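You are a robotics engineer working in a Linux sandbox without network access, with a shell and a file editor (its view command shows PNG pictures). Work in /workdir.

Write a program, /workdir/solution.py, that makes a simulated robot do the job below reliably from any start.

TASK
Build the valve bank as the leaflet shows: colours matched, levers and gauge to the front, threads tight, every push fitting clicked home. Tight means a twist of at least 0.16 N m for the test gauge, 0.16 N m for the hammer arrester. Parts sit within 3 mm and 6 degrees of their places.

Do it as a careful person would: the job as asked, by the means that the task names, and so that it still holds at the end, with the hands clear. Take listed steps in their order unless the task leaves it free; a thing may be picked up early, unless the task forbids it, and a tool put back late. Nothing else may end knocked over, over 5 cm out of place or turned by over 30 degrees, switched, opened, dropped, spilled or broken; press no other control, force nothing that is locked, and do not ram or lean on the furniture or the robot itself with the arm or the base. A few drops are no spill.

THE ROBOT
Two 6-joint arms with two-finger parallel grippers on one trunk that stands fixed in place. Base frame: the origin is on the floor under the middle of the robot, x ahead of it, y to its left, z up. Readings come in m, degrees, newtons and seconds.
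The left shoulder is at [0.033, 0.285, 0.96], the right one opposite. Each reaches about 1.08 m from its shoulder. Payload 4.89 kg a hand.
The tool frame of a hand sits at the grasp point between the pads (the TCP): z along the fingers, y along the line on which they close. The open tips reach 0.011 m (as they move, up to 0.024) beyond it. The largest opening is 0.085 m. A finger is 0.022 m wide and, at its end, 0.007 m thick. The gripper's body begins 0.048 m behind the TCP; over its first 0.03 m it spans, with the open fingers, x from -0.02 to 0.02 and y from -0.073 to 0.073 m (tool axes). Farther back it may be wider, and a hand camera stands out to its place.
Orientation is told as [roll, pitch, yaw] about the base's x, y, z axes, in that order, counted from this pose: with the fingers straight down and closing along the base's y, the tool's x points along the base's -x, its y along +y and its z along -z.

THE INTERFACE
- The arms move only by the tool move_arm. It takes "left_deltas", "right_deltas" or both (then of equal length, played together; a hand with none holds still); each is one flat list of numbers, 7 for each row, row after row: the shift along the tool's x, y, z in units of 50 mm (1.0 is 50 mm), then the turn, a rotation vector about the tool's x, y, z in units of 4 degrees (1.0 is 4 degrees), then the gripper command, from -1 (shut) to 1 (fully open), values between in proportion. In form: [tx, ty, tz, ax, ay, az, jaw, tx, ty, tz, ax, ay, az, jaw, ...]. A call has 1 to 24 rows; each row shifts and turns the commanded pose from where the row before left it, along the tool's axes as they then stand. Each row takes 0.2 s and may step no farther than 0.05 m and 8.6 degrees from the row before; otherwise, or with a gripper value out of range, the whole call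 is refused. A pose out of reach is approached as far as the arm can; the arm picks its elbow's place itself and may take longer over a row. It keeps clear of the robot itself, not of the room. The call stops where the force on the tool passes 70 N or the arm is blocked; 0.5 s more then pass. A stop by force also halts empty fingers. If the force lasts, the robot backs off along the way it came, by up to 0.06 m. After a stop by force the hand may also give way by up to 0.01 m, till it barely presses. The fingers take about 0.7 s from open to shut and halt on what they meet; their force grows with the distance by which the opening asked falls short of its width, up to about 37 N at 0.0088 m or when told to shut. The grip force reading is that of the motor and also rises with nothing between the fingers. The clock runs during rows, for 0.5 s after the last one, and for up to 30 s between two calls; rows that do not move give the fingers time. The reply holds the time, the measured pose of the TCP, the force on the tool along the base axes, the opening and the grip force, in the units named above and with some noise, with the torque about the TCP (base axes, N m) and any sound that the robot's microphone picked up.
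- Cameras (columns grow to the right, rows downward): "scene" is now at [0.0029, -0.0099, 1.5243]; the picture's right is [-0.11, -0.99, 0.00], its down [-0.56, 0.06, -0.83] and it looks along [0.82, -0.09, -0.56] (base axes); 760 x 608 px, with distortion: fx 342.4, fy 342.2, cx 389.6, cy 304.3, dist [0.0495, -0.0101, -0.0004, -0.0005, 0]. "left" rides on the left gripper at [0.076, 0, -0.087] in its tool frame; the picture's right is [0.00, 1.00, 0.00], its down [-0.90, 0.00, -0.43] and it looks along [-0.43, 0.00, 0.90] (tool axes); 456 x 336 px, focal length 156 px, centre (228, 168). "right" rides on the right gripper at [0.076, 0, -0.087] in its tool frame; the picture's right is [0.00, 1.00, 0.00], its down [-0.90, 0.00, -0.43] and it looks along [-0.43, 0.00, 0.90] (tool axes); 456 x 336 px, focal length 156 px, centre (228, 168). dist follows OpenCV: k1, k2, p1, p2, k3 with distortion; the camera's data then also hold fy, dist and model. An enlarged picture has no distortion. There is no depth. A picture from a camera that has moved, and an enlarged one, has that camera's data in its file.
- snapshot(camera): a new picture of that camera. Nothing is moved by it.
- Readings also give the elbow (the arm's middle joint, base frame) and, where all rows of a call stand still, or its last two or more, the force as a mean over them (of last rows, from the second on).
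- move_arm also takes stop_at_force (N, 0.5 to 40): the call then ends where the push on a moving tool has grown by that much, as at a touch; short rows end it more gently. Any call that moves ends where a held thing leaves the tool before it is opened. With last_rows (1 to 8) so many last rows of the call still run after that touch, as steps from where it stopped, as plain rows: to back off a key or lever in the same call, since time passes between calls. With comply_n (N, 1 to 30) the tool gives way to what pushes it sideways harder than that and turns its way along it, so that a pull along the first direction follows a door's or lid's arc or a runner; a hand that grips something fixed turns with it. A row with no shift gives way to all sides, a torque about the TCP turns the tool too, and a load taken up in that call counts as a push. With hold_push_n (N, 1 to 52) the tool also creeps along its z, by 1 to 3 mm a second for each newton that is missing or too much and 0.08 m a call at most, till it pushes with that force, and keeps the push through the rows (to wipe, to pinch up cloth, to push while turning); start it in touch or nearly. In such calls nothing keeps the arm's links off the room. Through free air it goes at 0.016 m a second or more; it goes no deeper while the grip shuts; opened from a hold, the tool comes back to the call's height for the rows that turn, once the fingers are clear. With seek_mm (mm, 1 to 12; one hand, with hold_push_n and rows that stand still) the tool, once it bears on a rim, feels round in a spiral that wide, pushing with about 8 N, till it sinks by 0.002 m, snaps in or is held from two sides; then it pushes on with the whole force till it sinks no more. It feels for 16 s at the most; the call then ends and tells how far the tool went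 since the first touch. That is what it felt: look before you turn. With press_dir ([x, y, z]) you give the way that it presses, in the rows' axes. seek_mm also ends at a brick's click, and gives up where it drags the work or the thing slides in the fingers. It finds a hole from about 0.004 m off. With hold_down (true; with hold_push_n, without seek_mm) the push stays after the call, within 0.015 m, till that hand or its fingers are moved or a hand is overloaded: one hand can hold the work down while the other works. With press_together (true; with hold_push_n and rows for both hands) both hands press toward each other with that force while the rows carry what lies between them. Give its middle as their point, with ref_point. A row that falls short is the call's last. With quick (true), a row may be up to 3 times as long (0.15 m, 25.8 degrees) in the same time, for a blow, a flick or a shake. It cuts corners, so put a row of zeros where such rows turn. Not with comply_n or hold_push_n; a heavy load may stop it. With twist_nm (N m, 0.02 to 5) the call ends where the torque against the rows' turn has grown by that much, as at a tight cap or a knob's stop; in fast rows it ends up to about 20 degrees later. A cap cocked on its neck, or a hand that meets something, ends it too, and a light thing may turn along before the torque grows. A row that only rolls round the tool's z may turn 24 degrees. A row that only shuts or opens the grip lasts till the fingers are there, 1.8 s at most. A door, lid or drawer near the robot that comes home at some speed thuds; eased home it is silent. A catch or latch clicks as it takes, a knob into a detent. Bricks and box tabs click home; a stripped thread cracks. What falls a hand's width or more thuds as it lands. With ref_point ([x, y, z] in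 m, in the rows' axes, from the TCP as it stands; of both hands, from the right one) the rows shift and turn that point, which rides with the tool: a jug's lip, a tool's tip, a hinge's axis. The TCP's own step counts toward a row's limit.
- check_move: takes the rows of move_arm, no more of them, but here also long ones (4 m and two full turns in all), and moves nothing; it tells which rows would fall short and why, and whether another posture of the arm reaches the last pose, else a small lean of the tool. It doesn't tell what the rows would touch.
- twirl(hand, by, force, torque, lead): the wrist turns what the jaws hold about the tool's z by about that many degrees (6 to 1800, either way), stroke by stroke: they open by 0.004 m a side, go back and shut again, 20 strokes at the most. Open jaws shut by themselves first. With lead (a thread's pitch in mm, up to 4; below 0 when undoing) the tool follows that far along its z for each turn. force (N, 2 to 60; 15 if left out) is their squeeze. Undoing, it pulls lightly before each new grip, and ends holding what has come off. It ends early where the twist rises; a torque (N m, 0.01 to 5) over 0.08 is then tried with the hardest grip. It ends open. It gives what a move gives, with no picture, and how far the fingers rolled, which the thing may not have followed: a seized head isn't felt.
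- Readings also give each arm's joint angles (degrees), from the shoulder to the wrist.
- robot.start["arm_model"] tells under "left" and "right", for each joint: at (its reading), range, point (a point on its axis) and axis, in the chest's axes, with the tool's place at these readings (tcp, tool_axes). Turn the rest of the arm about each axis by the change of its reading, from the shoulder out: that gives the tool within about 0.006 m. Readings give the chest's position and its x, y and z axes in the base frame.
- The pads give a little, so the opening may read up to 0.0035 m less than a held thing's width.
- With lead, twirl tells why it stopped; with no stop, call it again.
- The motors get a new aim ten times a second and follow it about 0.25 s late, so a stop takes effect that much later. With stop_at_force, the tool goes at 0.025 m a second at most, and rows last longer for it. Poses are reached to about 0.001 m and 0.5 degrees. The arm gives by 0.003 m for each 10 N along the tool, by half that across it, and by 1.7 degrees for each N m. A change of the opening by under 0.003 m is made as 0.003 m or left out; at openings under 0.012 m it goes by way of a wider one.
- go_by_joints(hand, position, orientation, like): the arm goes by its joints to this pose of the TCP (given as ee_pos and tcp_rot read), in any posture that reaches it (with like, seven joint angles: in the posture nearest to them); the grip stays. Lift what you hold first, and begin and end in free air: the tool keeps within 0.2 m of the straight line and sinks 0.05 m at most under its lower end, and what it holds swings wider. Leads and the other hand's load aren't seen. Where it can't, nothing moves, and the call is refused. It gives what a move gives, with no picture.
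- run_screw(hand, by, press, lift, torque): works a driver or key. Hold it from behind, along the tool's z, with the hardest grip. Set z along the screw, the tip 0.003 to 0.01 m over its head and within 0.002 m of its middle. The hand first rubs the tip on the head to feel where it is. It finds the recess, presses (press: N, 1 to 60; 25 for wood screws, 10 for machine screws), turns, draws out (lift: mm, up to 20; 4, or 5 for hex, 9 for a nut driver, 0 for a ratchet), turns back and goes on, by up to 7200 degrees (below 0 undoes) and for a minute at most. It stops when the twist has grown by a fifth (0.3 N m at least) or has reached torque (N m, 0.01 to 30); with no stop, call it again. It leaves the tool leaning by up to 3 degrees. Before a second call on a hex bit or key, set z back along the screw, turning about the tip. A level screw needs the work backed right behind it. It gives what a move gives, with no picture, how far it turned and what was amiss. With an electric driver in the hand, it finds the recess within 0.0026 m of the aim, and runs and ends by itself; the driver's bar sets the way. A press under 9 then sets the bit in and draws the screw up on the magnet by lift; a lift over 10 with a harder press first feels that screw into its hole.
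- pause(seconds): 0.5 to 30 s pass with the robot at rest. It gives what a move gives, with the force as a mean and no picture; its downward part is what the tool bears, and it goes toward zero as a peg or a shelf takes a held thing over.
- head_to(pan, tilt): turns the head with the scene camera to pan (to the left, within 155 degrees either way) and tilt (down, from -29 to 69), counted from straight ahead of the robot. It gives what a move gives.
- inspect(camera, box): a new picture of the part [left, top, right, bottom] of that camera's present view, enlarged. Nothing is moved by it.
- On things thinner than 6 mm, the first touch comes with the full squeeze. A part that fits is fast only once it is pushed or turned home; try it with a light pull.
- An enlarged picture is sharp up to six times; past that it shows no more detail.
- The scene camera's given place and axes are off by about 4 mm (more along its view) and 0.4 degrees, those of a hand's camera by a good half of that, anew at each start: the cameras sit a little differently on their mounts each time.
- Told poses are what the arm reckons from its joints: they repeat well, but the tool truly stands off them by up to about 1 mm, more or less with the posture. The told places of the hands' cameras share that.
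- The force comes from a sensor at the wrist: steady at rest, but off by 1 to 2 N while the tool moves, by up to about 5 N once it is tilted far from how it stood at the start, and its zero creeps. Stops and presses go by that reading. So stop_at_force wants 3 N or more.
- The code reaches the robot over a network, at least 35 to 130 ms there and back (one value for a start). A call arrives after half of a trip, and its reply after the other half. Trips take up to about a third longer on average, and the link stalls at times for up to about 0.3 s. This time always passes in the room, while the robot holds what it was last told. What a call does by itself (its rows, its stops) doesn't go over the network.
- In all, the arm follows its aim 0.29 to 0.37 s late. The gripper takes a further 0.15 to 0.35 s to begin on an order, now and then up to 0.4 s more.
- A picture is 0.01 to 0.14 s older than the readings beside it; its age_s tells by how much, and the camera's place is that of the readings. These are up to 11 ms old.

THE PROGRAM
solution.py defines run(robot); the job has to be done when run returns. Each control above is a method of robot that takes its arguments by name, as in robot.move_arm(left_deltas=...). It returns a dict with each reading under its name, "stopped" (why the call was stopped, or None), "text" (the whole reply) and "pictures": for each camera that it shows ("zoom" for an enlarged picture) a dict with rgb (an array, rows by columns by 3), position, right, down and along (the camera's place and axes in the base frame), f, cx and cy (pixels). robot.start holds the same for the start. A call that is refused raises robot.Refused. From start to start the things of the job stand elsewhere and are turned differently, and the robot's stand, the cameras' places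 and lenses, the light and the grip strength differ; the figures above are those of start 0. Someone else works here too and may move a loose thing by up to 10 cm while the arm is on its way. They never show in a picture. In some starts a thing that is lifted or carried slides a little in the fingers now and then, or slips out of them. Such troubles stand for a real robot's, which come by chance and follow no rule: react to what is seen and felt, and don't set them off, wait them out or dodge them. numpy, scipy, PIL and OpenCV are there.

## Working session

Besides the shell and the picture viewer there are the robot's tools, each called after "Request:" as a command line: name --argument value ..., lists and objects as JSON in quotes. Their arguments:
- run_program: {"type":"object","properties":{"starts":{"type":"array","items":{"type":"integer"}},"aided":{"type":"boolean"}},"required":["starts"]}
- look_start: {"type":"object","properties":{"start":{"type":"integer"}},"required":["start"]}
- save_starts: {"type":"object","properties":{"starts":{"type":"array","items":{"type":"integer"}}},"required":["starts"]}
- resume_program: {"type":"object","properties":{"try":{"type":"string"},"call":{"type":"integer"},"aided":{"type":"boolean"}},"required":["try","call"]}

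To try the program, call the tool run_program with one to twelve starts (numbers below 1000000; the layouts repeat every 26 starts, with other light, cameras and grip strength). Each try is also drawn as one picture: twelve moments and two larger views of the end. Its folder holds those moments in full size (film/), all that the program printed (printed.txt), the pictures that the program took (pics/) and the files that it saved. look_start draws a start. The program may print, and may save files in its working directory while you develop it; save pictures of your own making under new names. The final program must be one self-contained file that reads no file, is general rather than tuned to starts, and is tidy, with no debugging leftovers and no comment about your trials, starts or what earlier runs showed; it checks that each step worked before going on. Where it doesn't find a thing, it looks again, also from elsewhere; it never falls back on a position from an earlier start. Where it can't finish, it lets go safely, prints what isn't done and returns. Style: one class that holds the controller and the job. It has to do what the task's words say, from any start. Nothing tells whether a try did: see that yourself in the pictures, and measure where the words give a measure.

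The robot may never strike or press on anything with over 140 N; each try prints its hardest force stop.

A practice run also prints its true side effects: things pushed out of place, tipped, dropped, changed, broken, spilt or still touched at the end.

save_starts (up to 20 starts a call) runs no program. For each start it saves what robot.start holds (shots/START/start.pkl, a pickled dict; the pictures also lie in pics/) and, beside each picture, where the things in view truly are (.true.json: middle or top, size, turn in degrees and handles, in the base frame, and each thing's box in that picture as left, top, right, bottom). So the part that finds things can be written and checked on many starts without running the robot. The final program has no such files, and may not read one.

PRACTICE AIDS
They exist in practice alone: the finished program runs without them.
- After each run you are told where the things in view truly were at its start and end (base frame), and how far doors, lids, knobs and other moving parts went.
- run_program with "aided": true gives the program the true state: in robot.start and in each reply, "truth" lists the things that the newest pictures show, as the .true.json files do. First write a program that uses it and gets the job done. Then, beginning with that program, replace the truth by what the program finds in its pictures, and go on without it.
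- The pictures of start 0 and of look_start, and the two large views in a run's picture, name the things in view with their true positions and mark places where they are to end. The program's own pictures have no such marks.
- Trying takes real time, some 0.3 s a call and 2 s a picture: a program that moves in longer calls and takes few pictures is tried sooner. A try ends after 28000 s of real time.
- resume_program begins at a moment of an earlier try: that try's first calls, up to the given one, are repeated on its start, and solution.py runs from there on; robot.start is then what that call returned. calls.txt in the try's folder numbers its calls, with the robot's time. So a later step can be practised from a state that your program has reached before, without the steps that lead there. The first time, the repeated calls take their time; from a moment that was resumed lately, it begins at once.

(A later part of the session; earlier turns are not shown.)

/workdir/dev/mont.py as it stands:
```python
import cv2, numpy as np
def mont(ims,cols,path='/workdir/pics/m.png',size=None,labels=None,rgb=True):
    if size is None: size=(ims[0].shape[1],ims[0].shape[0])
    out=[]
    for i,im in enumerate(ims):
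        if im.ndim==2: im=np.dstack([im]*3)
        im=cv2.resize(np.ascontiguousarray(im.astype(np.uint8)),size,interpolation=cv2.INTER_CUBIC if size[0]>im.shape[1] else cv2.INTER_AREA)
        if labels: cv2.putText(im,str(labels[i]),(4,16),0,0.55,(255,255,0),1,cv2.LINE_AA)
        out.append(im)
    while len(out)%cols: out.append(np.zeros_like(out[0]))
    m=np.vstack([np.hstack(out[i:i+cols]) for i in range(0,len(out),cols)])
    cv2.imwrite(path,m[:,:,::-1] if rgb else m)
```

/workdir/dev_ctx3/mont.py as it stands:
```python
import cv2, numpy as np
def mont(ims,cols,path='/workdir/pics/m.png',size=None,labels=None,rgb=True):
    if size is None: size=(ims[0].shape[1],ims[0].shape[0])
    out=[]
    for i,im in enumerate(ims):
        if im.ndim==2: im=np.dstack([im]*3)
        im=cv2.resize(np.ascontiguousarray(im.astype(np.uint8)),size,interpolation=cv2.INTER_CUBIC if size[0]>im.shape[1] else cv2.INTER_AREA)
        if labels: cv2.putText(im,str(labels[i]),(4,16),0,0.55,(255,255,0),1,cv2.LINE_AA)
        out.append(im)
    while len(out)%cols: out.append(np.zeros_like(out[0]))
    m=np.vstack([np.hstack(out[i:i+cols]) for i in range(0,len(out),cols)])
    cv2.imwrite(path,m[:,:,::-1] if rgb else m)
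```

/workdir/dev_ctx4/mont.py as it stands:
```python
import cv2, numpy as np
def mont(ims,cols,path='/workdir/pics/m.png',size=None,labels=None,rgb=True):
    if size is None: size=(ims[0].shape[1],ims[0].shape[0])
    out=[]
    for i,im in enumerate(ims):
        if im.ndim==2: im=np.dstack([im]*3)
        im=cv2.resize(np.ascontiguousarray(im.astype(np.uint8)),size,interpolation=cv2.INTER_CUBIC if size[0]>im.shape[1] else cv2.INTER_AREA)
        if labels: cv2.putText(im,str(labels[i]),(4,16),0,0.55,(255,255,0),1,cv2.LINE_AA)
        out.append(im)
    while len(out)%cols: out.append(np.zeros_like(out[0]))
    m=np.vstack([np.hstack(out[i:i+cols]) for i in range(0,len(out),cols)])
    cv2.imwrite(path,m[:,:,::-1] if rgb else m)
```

```bash
cd /workdir/dev; cat p2_arm.py p3_see.py
```

```text
# ---------------------------------------------------------------- the arms

HANDS = ("left", "right")
SIDE = {"left": 1, "right": -1}
DOWN = np.diag([-1.0, 1.0, -1.0])
UPPER_ARM, FOREARM, SIDESTEP, WRIST_LINK, HAND_LENGTH = 0.425, 0.392, 0.134, 0.100, 0.242
FULL_OPENING = 0.085


def other(hand):
    return "right" if hand == "left" else "left"


def shoulder(hand):
    return np.array([0.06, 0.42 * SIDE[hand], 0.96])


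def posture(hand, pose):
    """The elbow-up posture for a tool pose, or for each of many. Its slack is how far (degrees) it is from any limit."""
    side, x, z = SIDE[hand], pose[..., :3, 0], pose[..., :3, 2]
    knuckle = pose[..., :3, 3] - HAND_LENGTH * z
    dx, dy, _ = (knuckle - shoulder(hand)).T
    pan = (np.arctan2(dy, dx) + side * np.arcsin(np.minimum(1, SIDESTEP / np.hypot(dx, dy))))[..., None]
    ahead, across = np.cos(pan) * X + np.sin(pan) * Y, np.cos(pan) * Y - np.sin(pan) * X
    link = unit(dot(z, ahead)[..., None] * Z - z[..., 2:] * ahead)
    wrist = knuckle - WRIST_LINK * link + side * SIDESTEP * across
    out, up = dot(wrist - shoulder(hand), ahead), wrist[..., 2] - shoulder(hand)[2]
    bend = np.arccos(np.clip((out ** 2 + up ** 2 - UPPER_ARM ** 2 - FOREARM ** 2) / (2 * UPPER_ARM * FOREARM), -1, 1))
    lean = np.arctan2(out, up) - np.arctan2(FOREARM * np.sin(bend), UPPER_ARM + FOREARM * np.cos(bend))
    elbow = shoulder(hand) + UPPER_ARM * (np.sin(lean)[..., None] * ahead + np.cos(lean)[..., None] * Z)
    roll = np.degrees(np.arctan2(-side * dot(link, pose[..., :3, 1]), -dot(link, x)))
    fold, bend = np.degrees(lean + bend + np.arctan2(link[..., 2], dot(link, ahead))), np.degrees(bend)
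    slack = np.min([bend - 14, 150 - bend, 172 - abs(roll), fold + 20, 205 - fold,
                    70 - abs(np.degrees(np.arcsin(np.clip(dot(z, across), -1, 1))))], axis=0)
    return Record(slack=slack, roll=roll, link=link, elbow=elbow, wrist=wrist, knuckle=knuckle,
                  hub=knuckle - WRIST_LINK * link)


def rolled(hand, origin, z, roll):
    """The tool pose with this place and direction at which the last joint reads roll."""
    pose = aimed(origin, z, np.cross(z, [0.3, 0.9, 0.1]))
    return aimed(origin, z, -posture(hand, pose).link) @ turn(Z, -SIDE[hand] * roll)


def route(hand, start, goal, pace=0.04, swing=7.5):
    """Tool poses in a straight line to a goal, rolling the way that the last joint allows."""
    rolls = posture(hand, start).roll, posture(hand, goal).roll
    count = max(1, np.linalg.norm(goal[:3, 3] - start[:3, 3]) / pace)
    while True:
        shares = np.linspace(0, 1, int(np.ceil(count)) + 1)
        poses = [rolled(hand, start[:3, 3] * (1 - s) + goal[:3, 3] * s, start[:3, 2] * (1 - s) + goal[:3, 2] * s,
                        rolls[0] * (1 - s) + rolls[1] * s) for s in shares]
        widest = max(np.linalg.norm(rotation_between(a, b)) for a, b in zip(poses, poses[1:]))
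        if widest <= swing:
            return poses[1:]
        count = max(count + 1, count * widest / swing)


def line(start, goal, pace=0.04, swing=7.5):
    """Tool poses in a straight line to a goal that is turned only a little."""
    way, spin = np.linalg.norm(goal[:3, 3] - start[:3, 3]), np.linalg.norm(rotation_between(start, goal))
    count = int(np.ceil(max(1, way / pace, spin / swing)))
    return [blend(start, goal, share) for share in np.linspace(0, 1, count + 1)[1:]]


def tip_reach(opening):
    """How far the fingertips reach beyond the TCP at an opening."""
    return np.sqrt(0.0575 ** 2 - (opening / 2 - 0.0057) ** 2) - 0.033


@functools.lru_cache(maxsize=None)
def gripper(opening_mm):
    """The shape of a hand, in its tool frame."""
    half, tip = opening_mm / 2, tip_reach(opening_mm * MM) / MM

    def link(start, end, width, at):
        span = np.subtract(end, start)
        at = at @ aimed((0, start[0] * MM, start[1] * MM), (0, *span), X)
        return block("black", (-width, width), (-6, 6), (-5, np.hypot(*span) + 5), at)

    solids = [block("black", (-20, 20), (-24, 24), (-70, -49)), block("black", (-22, 22), (-42, 42), (-96, -64)),
              solid("black", -200, -94, 39, sides=12), block("black", (-52, -26), (-17, 17), (-124, -84)),
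              block("camera", (62, 100), (-17, 17), (-118, -80)), block("camera", (30, 64), (-6, 6), (-126, -104))]
    for at in (np.eye(4), turn(Z, 180)):
        joint, knuckle = (half + 7.5, tip - 44.5), (half + 25.5, tip - 51)
        crank = (55 + opening_mm / 12, -63.5 - opening_mm * 0.28)
        solids += [block("pad", (-11, 11), (half, half + 7), (tip - 37.5, tip), at),
                   block("black", (-8, 8), (half + 7, half + 12.5), (tip - 42, tip - 5), at),
                   link((13.2, -77.5), joint, 19, at), link(joint, knuckle, 14, at), link(crank, knuckle, 14, at)]
    return shape(*solids)


def arm_spheres(hand, pose):
    """Middles and radii of spheres that cover the forearm and the wrist."""
    arm = posture(hand, pose)
    chain = [arm.elbow, arm.wrist, arm.hub, arm.knuckle, pose[:3, 3] - 0.16 * pose[:3, 2]]
    middles = [a + (b - a) * s for a, b, n in zip(chain, chain[1:], (6, 2, 2, 2)) for s in np.arange(n) / n]
    return np.array(middles + chain[-1:]), np.array([0.06] * 10 + [0.05, 0.045, 0.04])


def grasp_at(height, azimuth, tilt, depth=0.012):
    """A tool pose in a part's frame. The pads close across the part's axis at this height, the
    hand coming from above (tilt 0) or from the side (tilt 90) and pointing along the azimuth."""
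    return shift(z=height) @ turn(Z, azimuth) @ turn(Y, -tilt) @ frame(axes=DOWN) @ shift(z=-depth)


# ---------------------------------------------------------------- pictures and edges

def joined(pictures):
    """One picture out of enlargements that were taken from the same place."""
    f = pictures[0]["f"]
    scales = [f / p["f"] for p in pictures]
    corners = np.array([[-p["cx"] * s, -p["cy"] * s] for p, s in zip(pictures, scales)])
    low = corners.min(0)
    size = (corners.max(0) - low + pictures[0]["rgb"].shape[1::-1]).astype(int)
    rgb = np.full((size[1], size[0], 3), np.median(pictures[0]["rgb"], axis=(0, 1)), np.uint8)
    for p, s, corner in zip(pictures, scales, corners):
        warp = np.column_stack([s * np.eye(2), corner - low + (s - 1) / 2])
        cv2.warpAffine(p["rgb"], warp, tuple(size), rgb, cv2.INTER_LINEAR, cv2.BORDER_TRANSPARENT)
    return {**pictures[0], "rgb": rgb, "cx": -low[0], "cy": -low[1]}


def told_pose(picture):
    axes = Rotation.from_matrix(np.column_stack([picture[key] for key in ("right", "down", "along")]))
    return frame(picture["position"], axes.as_matrix())


def make_view(picture, camera):
    """A picture made ready for measuring. The camera holds its mount's correction and the table's grey."""
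    tone = np.log(cv2.GaussianBlur(picture["rgb"].astype(np.float32), (0, 0), 0.8) + 10)
    if camera.grey is None:
        camera.grey = np.median(tone, axis=(0, 1))
    return Record(camera=camera, told=told_pose(picture), f=picture["f"], tone=tone,
                  centre=np.array([picture["cx"], picture["cy"]]) - 0.5, size=np.array(tone.shape[1::-1]),
                  blind=np.zeros(tone.shape[:2], np.uint8), paints={})


def eye_of(view):
    return view.told @ view.camera.mount


def project(view, points):
    local = carry(inverse(eye_of(view)), points)
    return view.centre + view.f * local[..., :2] / np.maximum(local[..., 2:], 0.01)


def tones_at(view, points):
    """The tones of a view at those of some points that it shows."""
    spots = project(view, points).round().astype(int)
    u, v = spots[((spots >= 0) & (spots < view.size)).all(1)].T
    return view.tone[v, u][view.blind[v, u] == 0]


def on_level(view, pixel, height):
    """Where the ray through a pixel meets a level plane."""
    eye = eye_of(view)
    ray = eye[:3, :3] @ [*((pixel - view.centre) / view.f), 1]
    return eye[:3, 3] + ray * (np.asarray(height)[..., None] - eye[2, 3]) / min(ray[2], -0.05)


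def shade(mask, view, solids, pose, margin=1):
    """Fill in a mask where placed solids show."""
    eye = eye_of(view)
    for s in solids:
        corners = carry(pose, s.corners)
        corners = corners[(corners - eye[:3, 3]) @ eye[:3, 2] > 0.02]
        if len(corners) > 2:
            hull = cv2.convexHull(np.clip(project(view, corners), -8000, 8000).round().astype(np.int32))
            cv2.fillConvexPoly(mask, hull, 1)
            cv2.polylines(mask, [hull], True, 1, 2 * margin + 1)


def nearest_edges(view, spots, normals, reach):
    """For each spot the offset (pixels) along its normal to the likeliest edge, and that edge's contrast."""
    steps = np.arange(-np.ceil(reach) - 1, np.ceil(reach) + 1.01, 0.5)
    profile = 0
    for aside in (-1.5, 0, 1.5):
        grid = (spots + aside * normals[:, ::-1] * [-1, 1])[:, None] + steps[:, None] * normals[:, None]
        profile = profile + cv2.remap(view.tone, grid.astype(np.float32), None, cv2.INTER_LINEAR,
                                      borderMode=cv2.BORDER_REPLICATE) / 3
    profile = np.exp(profile / 2)
    change = 2 * (profile[:, 2:] - profile[:, :-2]) / np.exp(view.camera.grey / 2)
    light = change.mean(2, keepdims=True)
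    contrast = np.sqrt(light[..., 0] ** 2 + 2 * ((change - light) ** 2).sum(2))
    before, here, after = contrast[:, :-2], contrast[:, 1:-1], contrast[:, 2:]
    peaks, steps = np.where((here >= after) & (here > before), here, 0), steps[2:-2]
    best = np.arange(len(spots)), (np.sqrt(peaks) * np.exp(-(steps / reach) ** 2)).argmax(1)
    bend = np.minimum(before - 2 * here + after, -1e-9)[best]
    return steps[best[1]] + np.clip(0.25 * (before - after)[best] / bend, -0.5, 0.5), peaks[best]


def edge_terms(body, pose, view, reach, blockers=()):
    """How a placed shape's outline misses the edges of a view, looking as far as reach (m) from it."""
    eye = eye_of(view)
    spacing = max(1.5 * MM, body.half.max() / 50)
    points, edge = outline(body, carry(inverse(pose), eye[:3, 3]), spacing)
    points, tangents = carry(pose, points), unit(body.b - body.a)[edge] @ pose[:3, :3].T
    depth, spots = (points - eye[:3, 3]) @ eye[:3, 2], project(view, points)
    seen = (depth > 0.03) & ((spots > 3) & (spots < view.size - 4)).all(1)
    seen[seen] = view.blind[tuple(spots[seen, ::-1].round().astype(int).T)] == 0
    for thing in blockers:
        inward = inverse(thing.pose)
        seen[seen] = ~hides(thing.body, carry(inward, points[seen]), carry(inward, eye[:3, 3]))
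    if seen.sum() < 8:
        return None
    points, tangents, depth, spots = points[seen], tangents[seen], depth[seen], spots[seen]
    along = project(view, points + tangents * 1e-4) - spots
    normals = unit(along[:, ::-1] * [-1, 1])
    scale = view.f / depth
    pixels = max(1.6, reach * np.median(scale))
    miss, contrast = nearest_edges(view, spots, normals, pixels)
    length = np.minimum(np.linalg.norm(along, axis=1) / 1e-4 / scale, 1)
    slope = np.column_stack([normals, -((spots - view.centre) / view.f * normals).sum(1)]) * scale[:, None]
    support = np.clip((contrast - 0.012) / 0.04, 0, 1) * np.maximum(0, 1 - (miss / pixels) ** 2) ** 2
    return Record(points=points, slope=slope @ eye[:3, :3].T, miss=miss, support=support, length=length,
                  weight=support * length / 3, share=seen.mean())


def moved(pose, step, pivot):
    return frame(pivot) @ nudge(step) @ frame(-pivot) @ pose


def fit(body, pose, views, play, reaches=(3, 2, 1.3, 0.8, 0.6), blockers=()):
    """Move a shape till its outline lies on the views' edges. Play is how far it may be expected to move:
    mm along and degrees about the base's axes. Gives the pose and the share of the outline that is confirmed."""
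    stiffness = 1 / np.square(np.multiply(play, [MM] * 3 + [np.radians(1)] * 3))
    total, confirmed = np.zeros(6), 0.0
    for reach in reaches:
        pivot = carry(pose, body.middle)
        terms = [t for t in (edge_terms(body, pose, v, reach * MM, blockers) for v in views) if t]
        if not terms:
            return pose, 0.0
        rows = np.vstack([np.hstack([t.slope, np.cross(t.points - pivot, t.slope)]) for t in terms])
        weight, miss, length = (np.concatenate([getattr(t, k) for t in terms]) for k in ("weight", "miss", "length"))
        step = np.linalg.solve(rows.T * weight @ rows + np.diag(stiffness), rows.T @ (weight * miss) - stiffness * total)
        pose, total, confirmed = moved(pose, step, pivot), total + step, 3 * weight.sum() / length.sum()
    return pose, confirmed


def register(view, things, blockers):
    """Shift a view's camera till the outlines of some things lie on its edges. Gives that shift as a pose."""
    total = np.zeros(3)
    for reach in (2.5, 1.6, 1, 0.7, 0.6):
        terms = [edge_terms(t.body, t.pose, view, reach * MM, [b for b in things + blockers if b is not t]) for t in things]
        normal = np.eye(3) / MM ** 2 + sum(t.slope.T * t.weight @ t.slope for t in terms if t)
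        step = np.linalg.solve(normal, -total / MM ** 2 - sum(t.slope.T @ (t.weight * t.miss) for t in terms if t))
        view.told, total = frame(step) @ view.told, total + step
    return frame(total)


def calibrate(body, pose, views, reaches=(7, 5, 4, 3, 2, 1.5, 1, 0.8, 0.8)):
    """Fit a shape that stands on the table together with the mounts of the cameras that see it."""
    cameras = list({id(v.camera): v.camera for v in views}.values())
    plays = [[50, 50, 0.01, 0.002, 0.002, 5]] + [c.play for c in cameras]
    stiffness = 1 / np.square(np.multiply(plays, [MM] * 3 + [np.radians(1)] * 3)).ravel()
    for reach in reaches:
        total = np.concatenate([np.zeros(6)] + [[*c.mount[:3, 3], *np.radians(rotation_between(np.eye(4), c.mount))]
                                                for c in cameras])
        normal, pull, confirmed = np.diag(stiffness), -stiffness * total, []
        for view in views:
            t, eye = edge_terms(body, pose, view, reach * MM), eye_of(view)
            if t:
                rows, first = np.zeros((len(t.miss), len(total))), 6 + 6 * [c is view.camera for c in cameras].index(True)
                rows[:, :6] = np.hstack([t.slope, np.cross(t.points - pose[:3, 3], t.slope)])
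                rows[:, first:first + 6] = -np.hstack([t.slope @ eye[:3, :3],
                                                       np.cross(t.points - eye[:3, 3], t.slope) @ eye[:3, :3]])
                normal, pull = normal + rows.T * t.weight @ rows, pull + rows.T @ (t.weight * t.miss)
                confirmed.append(t.support.mean())
        steps = np.linalg.solve(normal, pull).reshape(-1, 6)
        pose = moved(pose, steps[0], pose[:3, 3])
        for camera, step in zip(cameras, steps[1:]):
            camera.mount = camera.mount @ nudge(step)
    return pose, confirmed
```

```bash
cd /workdir/dev; sed -n 268,286p p7_robot.py; nproc; free -g | head -2; ls /workdir/runs | tail; cp -r /workdir/dev /workdir/dev_ctx5
```

```text
    def locate(self, name):
        """A loose part of this name, freshly seen from close by."""
        for _ in range(4):
            if not any(part.name == name for part in self.loose):
                self.find_missing()
            spot = next((middle_of(part) for part in self.loose if part.name == name), None)
            if spot is None:
                break
            self.examine(spot)
            for part in self.loose:
                if part.name == name and np.linalg.norm(middle_of(part) - spot) < 0.035:
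                    return part
            if self.missing():
                self.find_missing()
        raise Trouble(f"the {name} was not found")

    def look_at_held(self, hand, views, offset=np.eye(4)):
        """Measure how a part sits in the fingers. Tells whether it has stayed about where it was in them."""
2
               total        used        free      shared  buff/cache   available
Mem:               3           0           3           0           0           3
023_start1
023_start3
024_start0
024_start1
024_start3
024_start4
024_start6
024_start8
025_start0
026_start3
```

```bash
cd /workdir/runs; grep -h "!!" */log.txt | sed 's/^\[[^]]*\] *//' | sed 's/[0-9][0-9.]*/N/g' | sort | uniq -c | sort -rn | head -30; grep -h -B3 -A6 "left the" 024*/log.txt | cut -c1-200 | head -60; cat /workdir/dev/u2.py; cat /workdir/dev/x1.txt
```

```text
     77 !! None | heard snap
     55 !! stopped in row N (left hand): the force on the tool changed by as much as was asked; the commanded pose now li | heard None
     45 !! stopped in row N (right hand): the force on the tool changed by as much as was asked; the commanded pose now l | heard None
     19 !! stopped in row N (right hand): the force on the tool changed by as much as was asked; the commanded pose now  | heard None
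      8 !! stopped in row N (right hand): the torque grew by the amount asked; the commanded pose is now the measured on | heard None
      8 !! stopped in row N (left hand): the torque grew by the amount asked; the commanded pose is now the measured one | heard None
      4 !! stopped in row N (left hand): the force on the tool changed by as much as was asked; the commanded pose now l | heard None
      2 !! stopped in row N (left hand): the held thing left the tool; the commanded pose is now the measured one | heard None
      1 !! stopped in row N (right hand): the held thing left the tool; the commanded pose is now the measured one | heard thud
      1 !! None | heard thud, thud
      1 !! None | heard thud
[ 313  601.0]      settled 3 d[ 0.43  0.83 -0.38] r[0.15 0.29 0.1 ]
[ 315  605.4]      shut 0.056
[ 315  605.4]      took d[ 0.08  0.23 -0.34] r[0.15 0.29 0.1 ] w 0.056 g 45.3 F [-1.37 -0.98  0.26]
[ 316  605.4]      !! stopped in row 5 (left hand): the held thing left the tool; the commanded pose is now the measured one | heard None
[ 316  607.0]      TROUBLE the green valve did not come up freely
[ 316  607.0]  plan (0s) [<left w56 c0.0>, <right w38 c10.7>]
[ 316  607.0]  hand_over <right w38 c10.7>
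[ 317  613.2]    TROUBLE the green valve slipped out of the fingers
[ 317  613.2]  fetch green valve@[815, -139, 822]t0
[ 317  613.2]    find_missing
--
[ 631 1113.5]      took d[-0.46  0.07  0.26] r[-0.38  0.13 -0.21] w 0.0248 g 37.5 F [0.   0.41 1.4 ]
[ 632 1115.2]  plan (0s) [<right w25 c0.4>]
[ 632 1115.2]  mount <right w25 c0.2 lean8 roll-9 op43> stop@[820, 30, 903]t0
[ 633 1115.2]    !! stopped in row 12 (right hand): the held thing left the tool; the commanded pose is now the measured one | heard thud
[ 633 1118.4]    TROUBLE the stop slipped out of the fingers
[ 633 1118.4]  fetch stop@[820, -30, 903]t0
[ 633 1118.4]    examine [0.706, -0.196, 0.753]
[ 637 1126.1]      found (1s of 2) [stop@[706, -196, 753]t0 tr1.22, stop@[706, -196, 749]t180 tr0.88]
[ 637 1126.1]    plan (1s) []
[ 637 1126.1]    move_aside stop@[706, -196, 753]t0 tr1.22
from lib import *
import glob,lib
for p in sorted(glob.glob('/workdir/runs/024_start[0346]/dbg/*_held.pkl')+glob.glob('/workdir/runs/024_start[0346]/dbg/*_check.pkl')):
    D=undump(p); t=D.things[0]
    if not has_front(t.name): continue
    body=t.body; views=D.views
    bl=[k for k in D.known if np.linalg.norm(k.pose[:3,3]-t.pose[:3,3])>0.01] if 'check' in p else ()
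    maps = [unexplained(view, skin_of(body).paints, []) for view in views]
    rate = functools.partial(paint_scores, body, views=views, maps=maps)
    st=[t.pose]+likeliest_turns(body,t.pose,rate)
    fs=[fit(body,s,views,[1,1,1,1.5,1.5,4],(2,1.3,1,.8,.7),bl) for s in st]
    print(p[14:-4],t.name.ljust(12),'spin0 %4.0f ->%5.1f'%(rotation_between(t.pose,st[1])[2],rotation_between(t.pose,fs[1][0])[2]),' '.join('%.2f/%.2f'%(c,rate(q[None])[0]) for q,c in fs))
D=undump('024_start3/dbg/0253_find'); r=search('blue valve',BODIES['blue valve'],D.views,D.known,D.area,[h.pose for h in D.hints]); print(r.trust,rotation_between(D.things[0].pose,r.pose))
D=undump('024_start6/dbg/0637_find'); print([(t.name,round(t.trust,2)) for t in find_parts(D.names,D.views,[k for k in D.known],D.area,D.hints,0.3)])
import os
def EXPERIMENT(B):
    seats = [s for st in B.steps for s in st]
    if any(s.name == "cover" and s.state == "done" for s in seats):
        seat = next(s for s in seats if s.name == "cover" and s.state == "done")
        h = "left"
        tool = seat.pose @ grasp_at(0.0136, 0, 0, tip_reach(0.018))
        if abs(posture(h, tool).roll) > 90: tool = tool @ turn(Z, 180)
        B.travel(h, shift(z=0.07) @ tool, 0.04)
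        B.settle(h, shift(z=0.008) @ tool)
        B.set_fingers(h, 0.018)
        rest = B.force(h)
        for i in range(22):
            B.glide(h, shift(z=-0.002) @ B.aim[h])
            log(err(tool, B.pose(h)), B.force(h) - rest, B.width(h))
            if (B.force(h) - rest)[2] > 58: break
        B.glide(h, shift(z=0.01) @ tool); B.let_go(h, 0.04, 0.07 * Z)
        seat.state = "set"; B.check(seat)
        B.park(h)
        lf = next(t for t in B.fixtures if t.name == "leaflet")
        for k, y in enumerate((0.1, -0.1)):
            for j, z in enumerate((0.08, 0.2)):
                cv2.imwrite(f"leaf{k}{j}.png", B.enlargement("scene", carry(lf.pose, (z * 0.5, y, z * 0.87)), 0.11)["rgb"][:, :, ::-1])
    else:
        seat = next(s for s in seats if s.name == "blue valve")
        h = "right"
        tool = seat.pose @ turn(Z, 20) @ grasp_at(0.046, 0, 0, 0.016)
        if abs(posture(h, tool).roll) > 90: tool = tool @ turn(Z, 180)
        B.travel(h, shift(z=0.045) @ tool, 0.04)
        B.settle(h, tool); B.set_fingers(h, 0)
        rest = B.twist(h)
        for i in range(14):
            B.glide(h, wound(seat, B.aim[h], 1.5))
            log(err(tool, B.pose(h)), B.force(h), B.twist(h) - rest, B.width(h))
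        B.let_go(h, 0.04, 0.05 * Z)
        seat.state = "set"; B.check(seat)
```

```bash
cd /workdir/runs; grep -h " check 0\." 024*/log.txt | cut -c1-120 | awk 'NR%2==0' | head -60; cat /workdir/dev/lib.py | head -80
```

```text
[ 184  377.9]  check 0.67 d[ 0.38 -0.16 -1.  ] r[-0.06 -0.33 -1.24]
[ 243  472.4]  check 0.75 d[-0.13  0.02  0.12] r[-0.22 -0.07 -0.19]
[ 323  605.7]  check 0.74 d[0.21 0.05 0.03] r[-0.21 -0.05 -1.08]
[ 376  687.4]  check 0.84 d[ 0.37 -0.1   0.62] r[-0.19 -0.98 -1.18]
[ 432  771.0]  check 0.81 d[ 0.22 -0.16  0.67] r[-0.17 -0.13  4.74]
[ 479  867.6]  check 0.83 d[ 0.19 -0.26  0.47] r[-0.22  0.08  1.43]
[ 526  953.3]  check 0.79 d[0.07 0.03 0.06] r[0.07 0.36 3.33]
[ 582 1045.3]  check 0.81 d[-0.3   0.09 -0.06] r[-0.16  0.46  2.19]
[ 639 1136.2]  check 0.75 d[-0.21 -0.11  0.09] r[-0.02  0.32  2.89]
[ 183  383.4]  check 0.63 d[ 0.34  0.01 -0.8 ] r[-0.1  -0.16 -2.12]
[ 247  481.8]  check 0.70 d[-0.28  0.23  0.18] r[ 0.08  0.01 -0.03]
[ 334  635.8]  check 0.77 d[ 0.1  -0.05  0.08] r[ 0.16 -0.06 -0.34]
[ 387  717.0]  check 0.89 d[0.4  0.14 0.86] r[ 0.08 -0.61  1.38]
[ 440  796.6]  check 0.85 d[0.   0.18 0.93] r[ 0.09 -0.1  -8.61]
[ 489  895.6]  check 0.85 d[0.13 0.11 0.52] r[-0.04  0.31  0.24]
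[ 534  974.1]  check 0.82 d[0.16 0.22 0.25] r[-0.3   0.41  0.97]
[ 587 1056.5]  check 0.87 d[-0.49 -0.02  0.07] r[-0.28  0.48 -0.63]
[ 636 1132.2]  check 0.87 d[-0.54 -0.07  0.04] r[-0.09  0.38 -2.05]
[ 183  375.1]  check 0.69 d[ 0.23 -0.03 -0.73] r[0.12 0.01 0.59]
[ 249  478.3]  check 0.67 d[ 0.11  0.12 -0.19] r[-0.11 -0.22 -0.06]
[ 371  706.8]  check 0.79 d[ 0.2  -0.18  0.04] r[-0.08 -0.51 -0.39]
[ 426  790.3]  check 0.86 d[-0.08 -0.04  0.86] r[ 0.18 -0.04 -2.14]
[ 482  873.1]  check 0.84 d[0.2  0.02 0.64] r[ 0.45  0.16 -7.33]
[ 530  961.2]  check 0.87 d[-0.36 -0.47  0.16] r[ 0.08  0.52 -3.78]
[ 574 1039.8]  check 0.85 d[ 0.4  -0.62  0.09] r[-0.06  0.58  2.55]
[ 626 1122.7]  check 0.85 d[ 0.05 -0.05 -0.24] r[0.08 0.4  1.03]
[ 678 1207.4]  check 0.81 d[-0.22  0.37  0.06] r[-0.09  0.62  3.41]
[ 212  417.4]  check 0.70 d[-0.03  0.01 -0.61] r[ 0.05 -0.54 -0.02]
[ 275  519.4]  check 0.68 d[ 0.24  0.18 -0.3 ] r[-0.19 -0.62 -0.2 ]
[ 355  651.5]  check 0.74 d[-0.13  0.04  0.29] r[ 0.06  0.87 -0.56]
[ 413  741.1]  check 0.84 d[ 0.36 -0.02  0.35] r[-0.23 -0.75  0.78]
[ 471  828.4]  check 0.84 d[ 0.43 -0.2   0.27] r[ 0.02 -0.45 -5.4 ]
[ 519  926.7]  check 0.86 d[ 0.28 -0.25  0.58] r[-0.44  0.21 -4.35]
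[ 598 1060.9]  check 0.84 d[0.22 0.05 0.46] r[-0.22 -0.17 -2.47]
[ 651 1145.0]  check 0.76 d[-0.31  0.27  0.17] r[-0.27  0.75 -2.44]
[ 708 1235.0]  check 0.86 d[-0.22 -0.04 -0.08] r[0.11 0.71 0.64]
[ 238  454.0]  check 0.67 d[ 0.07  0.04 -0.94] r[ 0.05 -0.53 -1.98]
[ 314  577.1]  check 0.70 d[ 0.19 -0.21 -0.21] r[-0.01 -0.09 -0.3 ]
[ 412  755.5]  check 0.79 d[ 0.07 -0.16  0.17] r[-0.35 -0.08  0.19]
[ 471  840.1]  check 0.86 d[ 0.08 -0.16  0.18] r[-0.12 -0.15  1.25]
[ 528  922.5]  check 0.85 d[-0.08 -0.17  0.56] r[-0.37 -0.43 -2.28]
[ 576 1010.8]  check 0.80 d[0.28 0.33 0.25] r[-0.01  0.24 -1.08]
[ 622 1095.3]  check 0.85 d[0.63 0.   0.24] r[-0.63  0.06  4.  ]
[ 687 1203.6]  check 0.81 d[ 0.25  0.05 -0.55] r[0.  0.3 0.2]
[ 181  358.9]  check 0.65 d[ 0.36  0.14 -0.54] r[-0.04 -0.26 -1.15]
[ 244  456.4]  check 0.69 d[-0.23  0.01 -0.02] r[-0.3  -0.07  0.3 ]
[ 337  613.0]  check 0.72 d[ 0.01 -0.13  0.39] r[ 0.55 -0.28 -0.63]
[ 391  698.0]  check 0.83 d[0.03 0.01 0.69] r[-0.08 -0.17 -2.33]
[ 444  775.9]  check 0.82 d[-0.27  0.11  0.54] r[0.29 0.45 5.86]
[ 493  871.4]  check 0.82 d[ 0.07 -0.4   0.34] r[ 0.23  0.24 -5.45]
[ 541  968.8]  check 0.76 d[0.17 0.07 0.7 ] r[-0.38  0.55 -3.7 ]
[ 597 1054.2]  check 0.81 d[ 0.21  0.22 -0.07] r[-0.3   0.28 -1.64]
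[ 645 1128.7]  check 0.85 d[-0.34 -0.03  0.11] r[-0.1   0.64 -2.54]
import sys,pickle,time,os; sys.path.insert(0,'/workdir/dev')
os.environ['OMP_NUM_THREADS']='1'; os.environ['OPENBLAS_NUM_THREADS']='1'
from mont import mont
for _f in ('p1_geom','p2_arm','p3_see','p4_parts','p5_find','p6_plan'):
    if os.path.exists(f'/workdir/dev/{_f}.py'): exec(compile(open(f'/workdir/dev/{_f}.py').read(),_f,'exec'))
np.set_printoptions(precision=4,suppress=True,linewidth=170)
def cams(): return {n:Record(mount=np.eye(4),grey=None,play=[4,4,6,.4,.4,.4] if n=='scene' else [2.5,2.5,3,.25,.25,.25]) for n in ('scene','left','right')}
def load(s):
    d=pickle.load(open(f'/workdir/data/sv/{s}.pkl','rb')); C=cams()
    def mk(p,cam):
        v=make_view(p,C[cam]); v.rgb=p['rgb']; v.name=p.get('name'); v.at=p.get('at'); v.cam=cam
        for h,T in p.get('pose',{}).items(): shade(v.blind,v,gripper(85).solids,T,3)
        return v
    D=Record(cams=C,truth=d['truth'],scene=mk(joined(d['tiles']),'scene'),cal=[mk(p,p['cam']) for p in d['cal']],looks=[mk(p,p['cam']) for p in d['looks']])
    P=d['cal'][2]['pose']['left'][:3,3]; D.rough=shift(P[0]+0.01,P[1]-0.15,0.74)
    return D
def draw(v,things,k=1,crop=None,col=(0,255,255)):
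    im=cv2.resize(v.rgb,None,fx=k,fy=k,interpolation=cv2.INTER_CUBIC)
    for body,pose in things:
        pts=outline(body,carry(inverse(pose),eye_of(v)[:3,3]),2*MM)[0]
        for u in project(v,carry(pose,pts)):
            if np.abs(u).max()<5000: cv2.circle(im,tuple(np.round(((u+0.5)*k-0.5)*16).astype(int)),12,col,-1,cv2.LINE_AA,4)
    if crop is not None:
        u=project(v,crop[0])*k; w=int(crop[1]*k*v.f/np.linalg.norm(crop[0]-eye_of(v)[:3,3])); im=cv2.getRectSubPix(im,(2*w,int(1.48*w)),tuple(map(float,u)))
    return im
def dims_terms(make,P,keys,pose,view,reach,blockers=()):
    """edge terms plus jacobian wrt shape parameters"""
    body=make.cache[0]; t=edge_terms(body,pose,view,reach,blockers)
    if t is None: return None,None
    loc=carry(inverse(pose),t.points); ab=body.b-body.a
    pts,e=outline(body,carry(inverse(pose),eye_of(view)[:3,3]),max(1.5*MM,body.half.max()/50))
    from scipy.spatial import cKDTree
    e=e[cKDTree(pts).query(loc)[1]]; al=((loc-body.a[e])*ab[e]).sum(1)/(ab[e]**2).sum(1)
    J=np.column_stack([(((b.a[e]+(b.b-b.a)[e]*al[:,None]-loc)@pose[:3,:3].T)*t.slope).sum(1)/0.01 for b in make.cache[1:]])
    return t,J
def prep(make,P,keys): make.cache=[make(P)]+[make({**P,k:P[k]+0.01}) for k in keys]
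def loadc(s):
    D=load(s); D.pose,m=pickle.load(open('/workdir/data/man.pkl','rb'))[1][s]
    for k in m: D.cams[k].mount=m[k]
    return D
def ortho(v,T,xs,ys,k=2.5):
    g=np.stack(np.meshgrid(np.arange(xs[1],xs[0],-1/k),np.arange(ys[1],ys[0],-1/k),[0],indexing='ij'),-1)[:,:,0]*MM
    im=cv2.remap(v.rgb,project(v,carry(T,g)).astype(np.float32),None,cv2.INTER_CUBIC)
    for x in range(xs[0]//20*20+20,xs[1],20):
        r=int((xs[1]-x)*k); im[r,::4]=(0,255,255); cv2.putText(im,str(x),(0,r),0,0.4,(255,255,0))
    for y in range(ys[0]//20*20+20,ys[1],20):
        c=int((ys[1]-y)*k); im[::4,c]=(0,255,255); cv2.putText(im,str(y),(c,10),0,0.35,(255,255,0))
    return im
def regrey(v,pose):
    g=np.stack(np.meshgrid([-0.16,-0.13,-0.1,-0.08,0.09,0.11],np.arange(-0.45,0.2,0.01),[0]),-1).reshape(-1,3)
    uv=project(v,carry(pose,g)).round().astype(int); uv=uv[((uv>0)&(uv<v.size)).all(1)]; return v.tone[uv[:,1],uv[:,0]]
FIX={'manifold':MANIFOLD,'rack':RACK,'holder':HOLDER,'leaflet':LEAFLET}
def loadf(s):
    D=loadc(s)
    for c in D.cams: D.cams[c].grey=np.median(np.vstack([regrey(w,D.pose) for w in [D.scene]+D.cal if w.cam==c]),0)
    D.fix=[Record(name=n,body=FIX[n],pose=p) for n,p in pickle.load(open(f'/workdir/data/fix{s}.pkl','rb'))]
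    D.area=carry(D.pose,[(x,y,0) for x in (-0.197,0.42) for y in (-0.592,0.592)])
    return D
def terr(D,t):
    k=t.name.split(); c=carry(t.pose,t.body.middle)
    cs=[q for q in D.truth if 'crude' not in q and q['name'].split()[-1]==k[-1] and (len(k)==1 or q['name'].startswith(k[0]))]
    if not cs: return None,None
    q=min(cs,key=lambda q:np.linalg.norm(q['centre']-c)); return (c-q['centre'])*1000,q
SHAPES={**BODIES,**FIX,'wall':WALL}
def undump(path):
    import glob
    path=glob.glob(f'/workdir/runs/{path}*.pkl')[0] if not path.endswith('.pkl') else path
    d=pickle.load(open(path,'rb'))
    for v in d['views']:
        v.rgb=cv2.imdecode(v.png,1); v.blind=cv2.imdecode(v.blindpng,0); v.camera=Record(mount=v.mount,grey=v.grey); v.paints={}
        v.tone=np.log(cv2.GaussianBlur(v.rgb.astype(np.float32),(0,0),0.8)+10)
    for k in ('things','known','hints'):
        if k in d: d[k]=[placed(n,SHAPES[n],p) for n,p in d[k]]
    return Record(**d)
```

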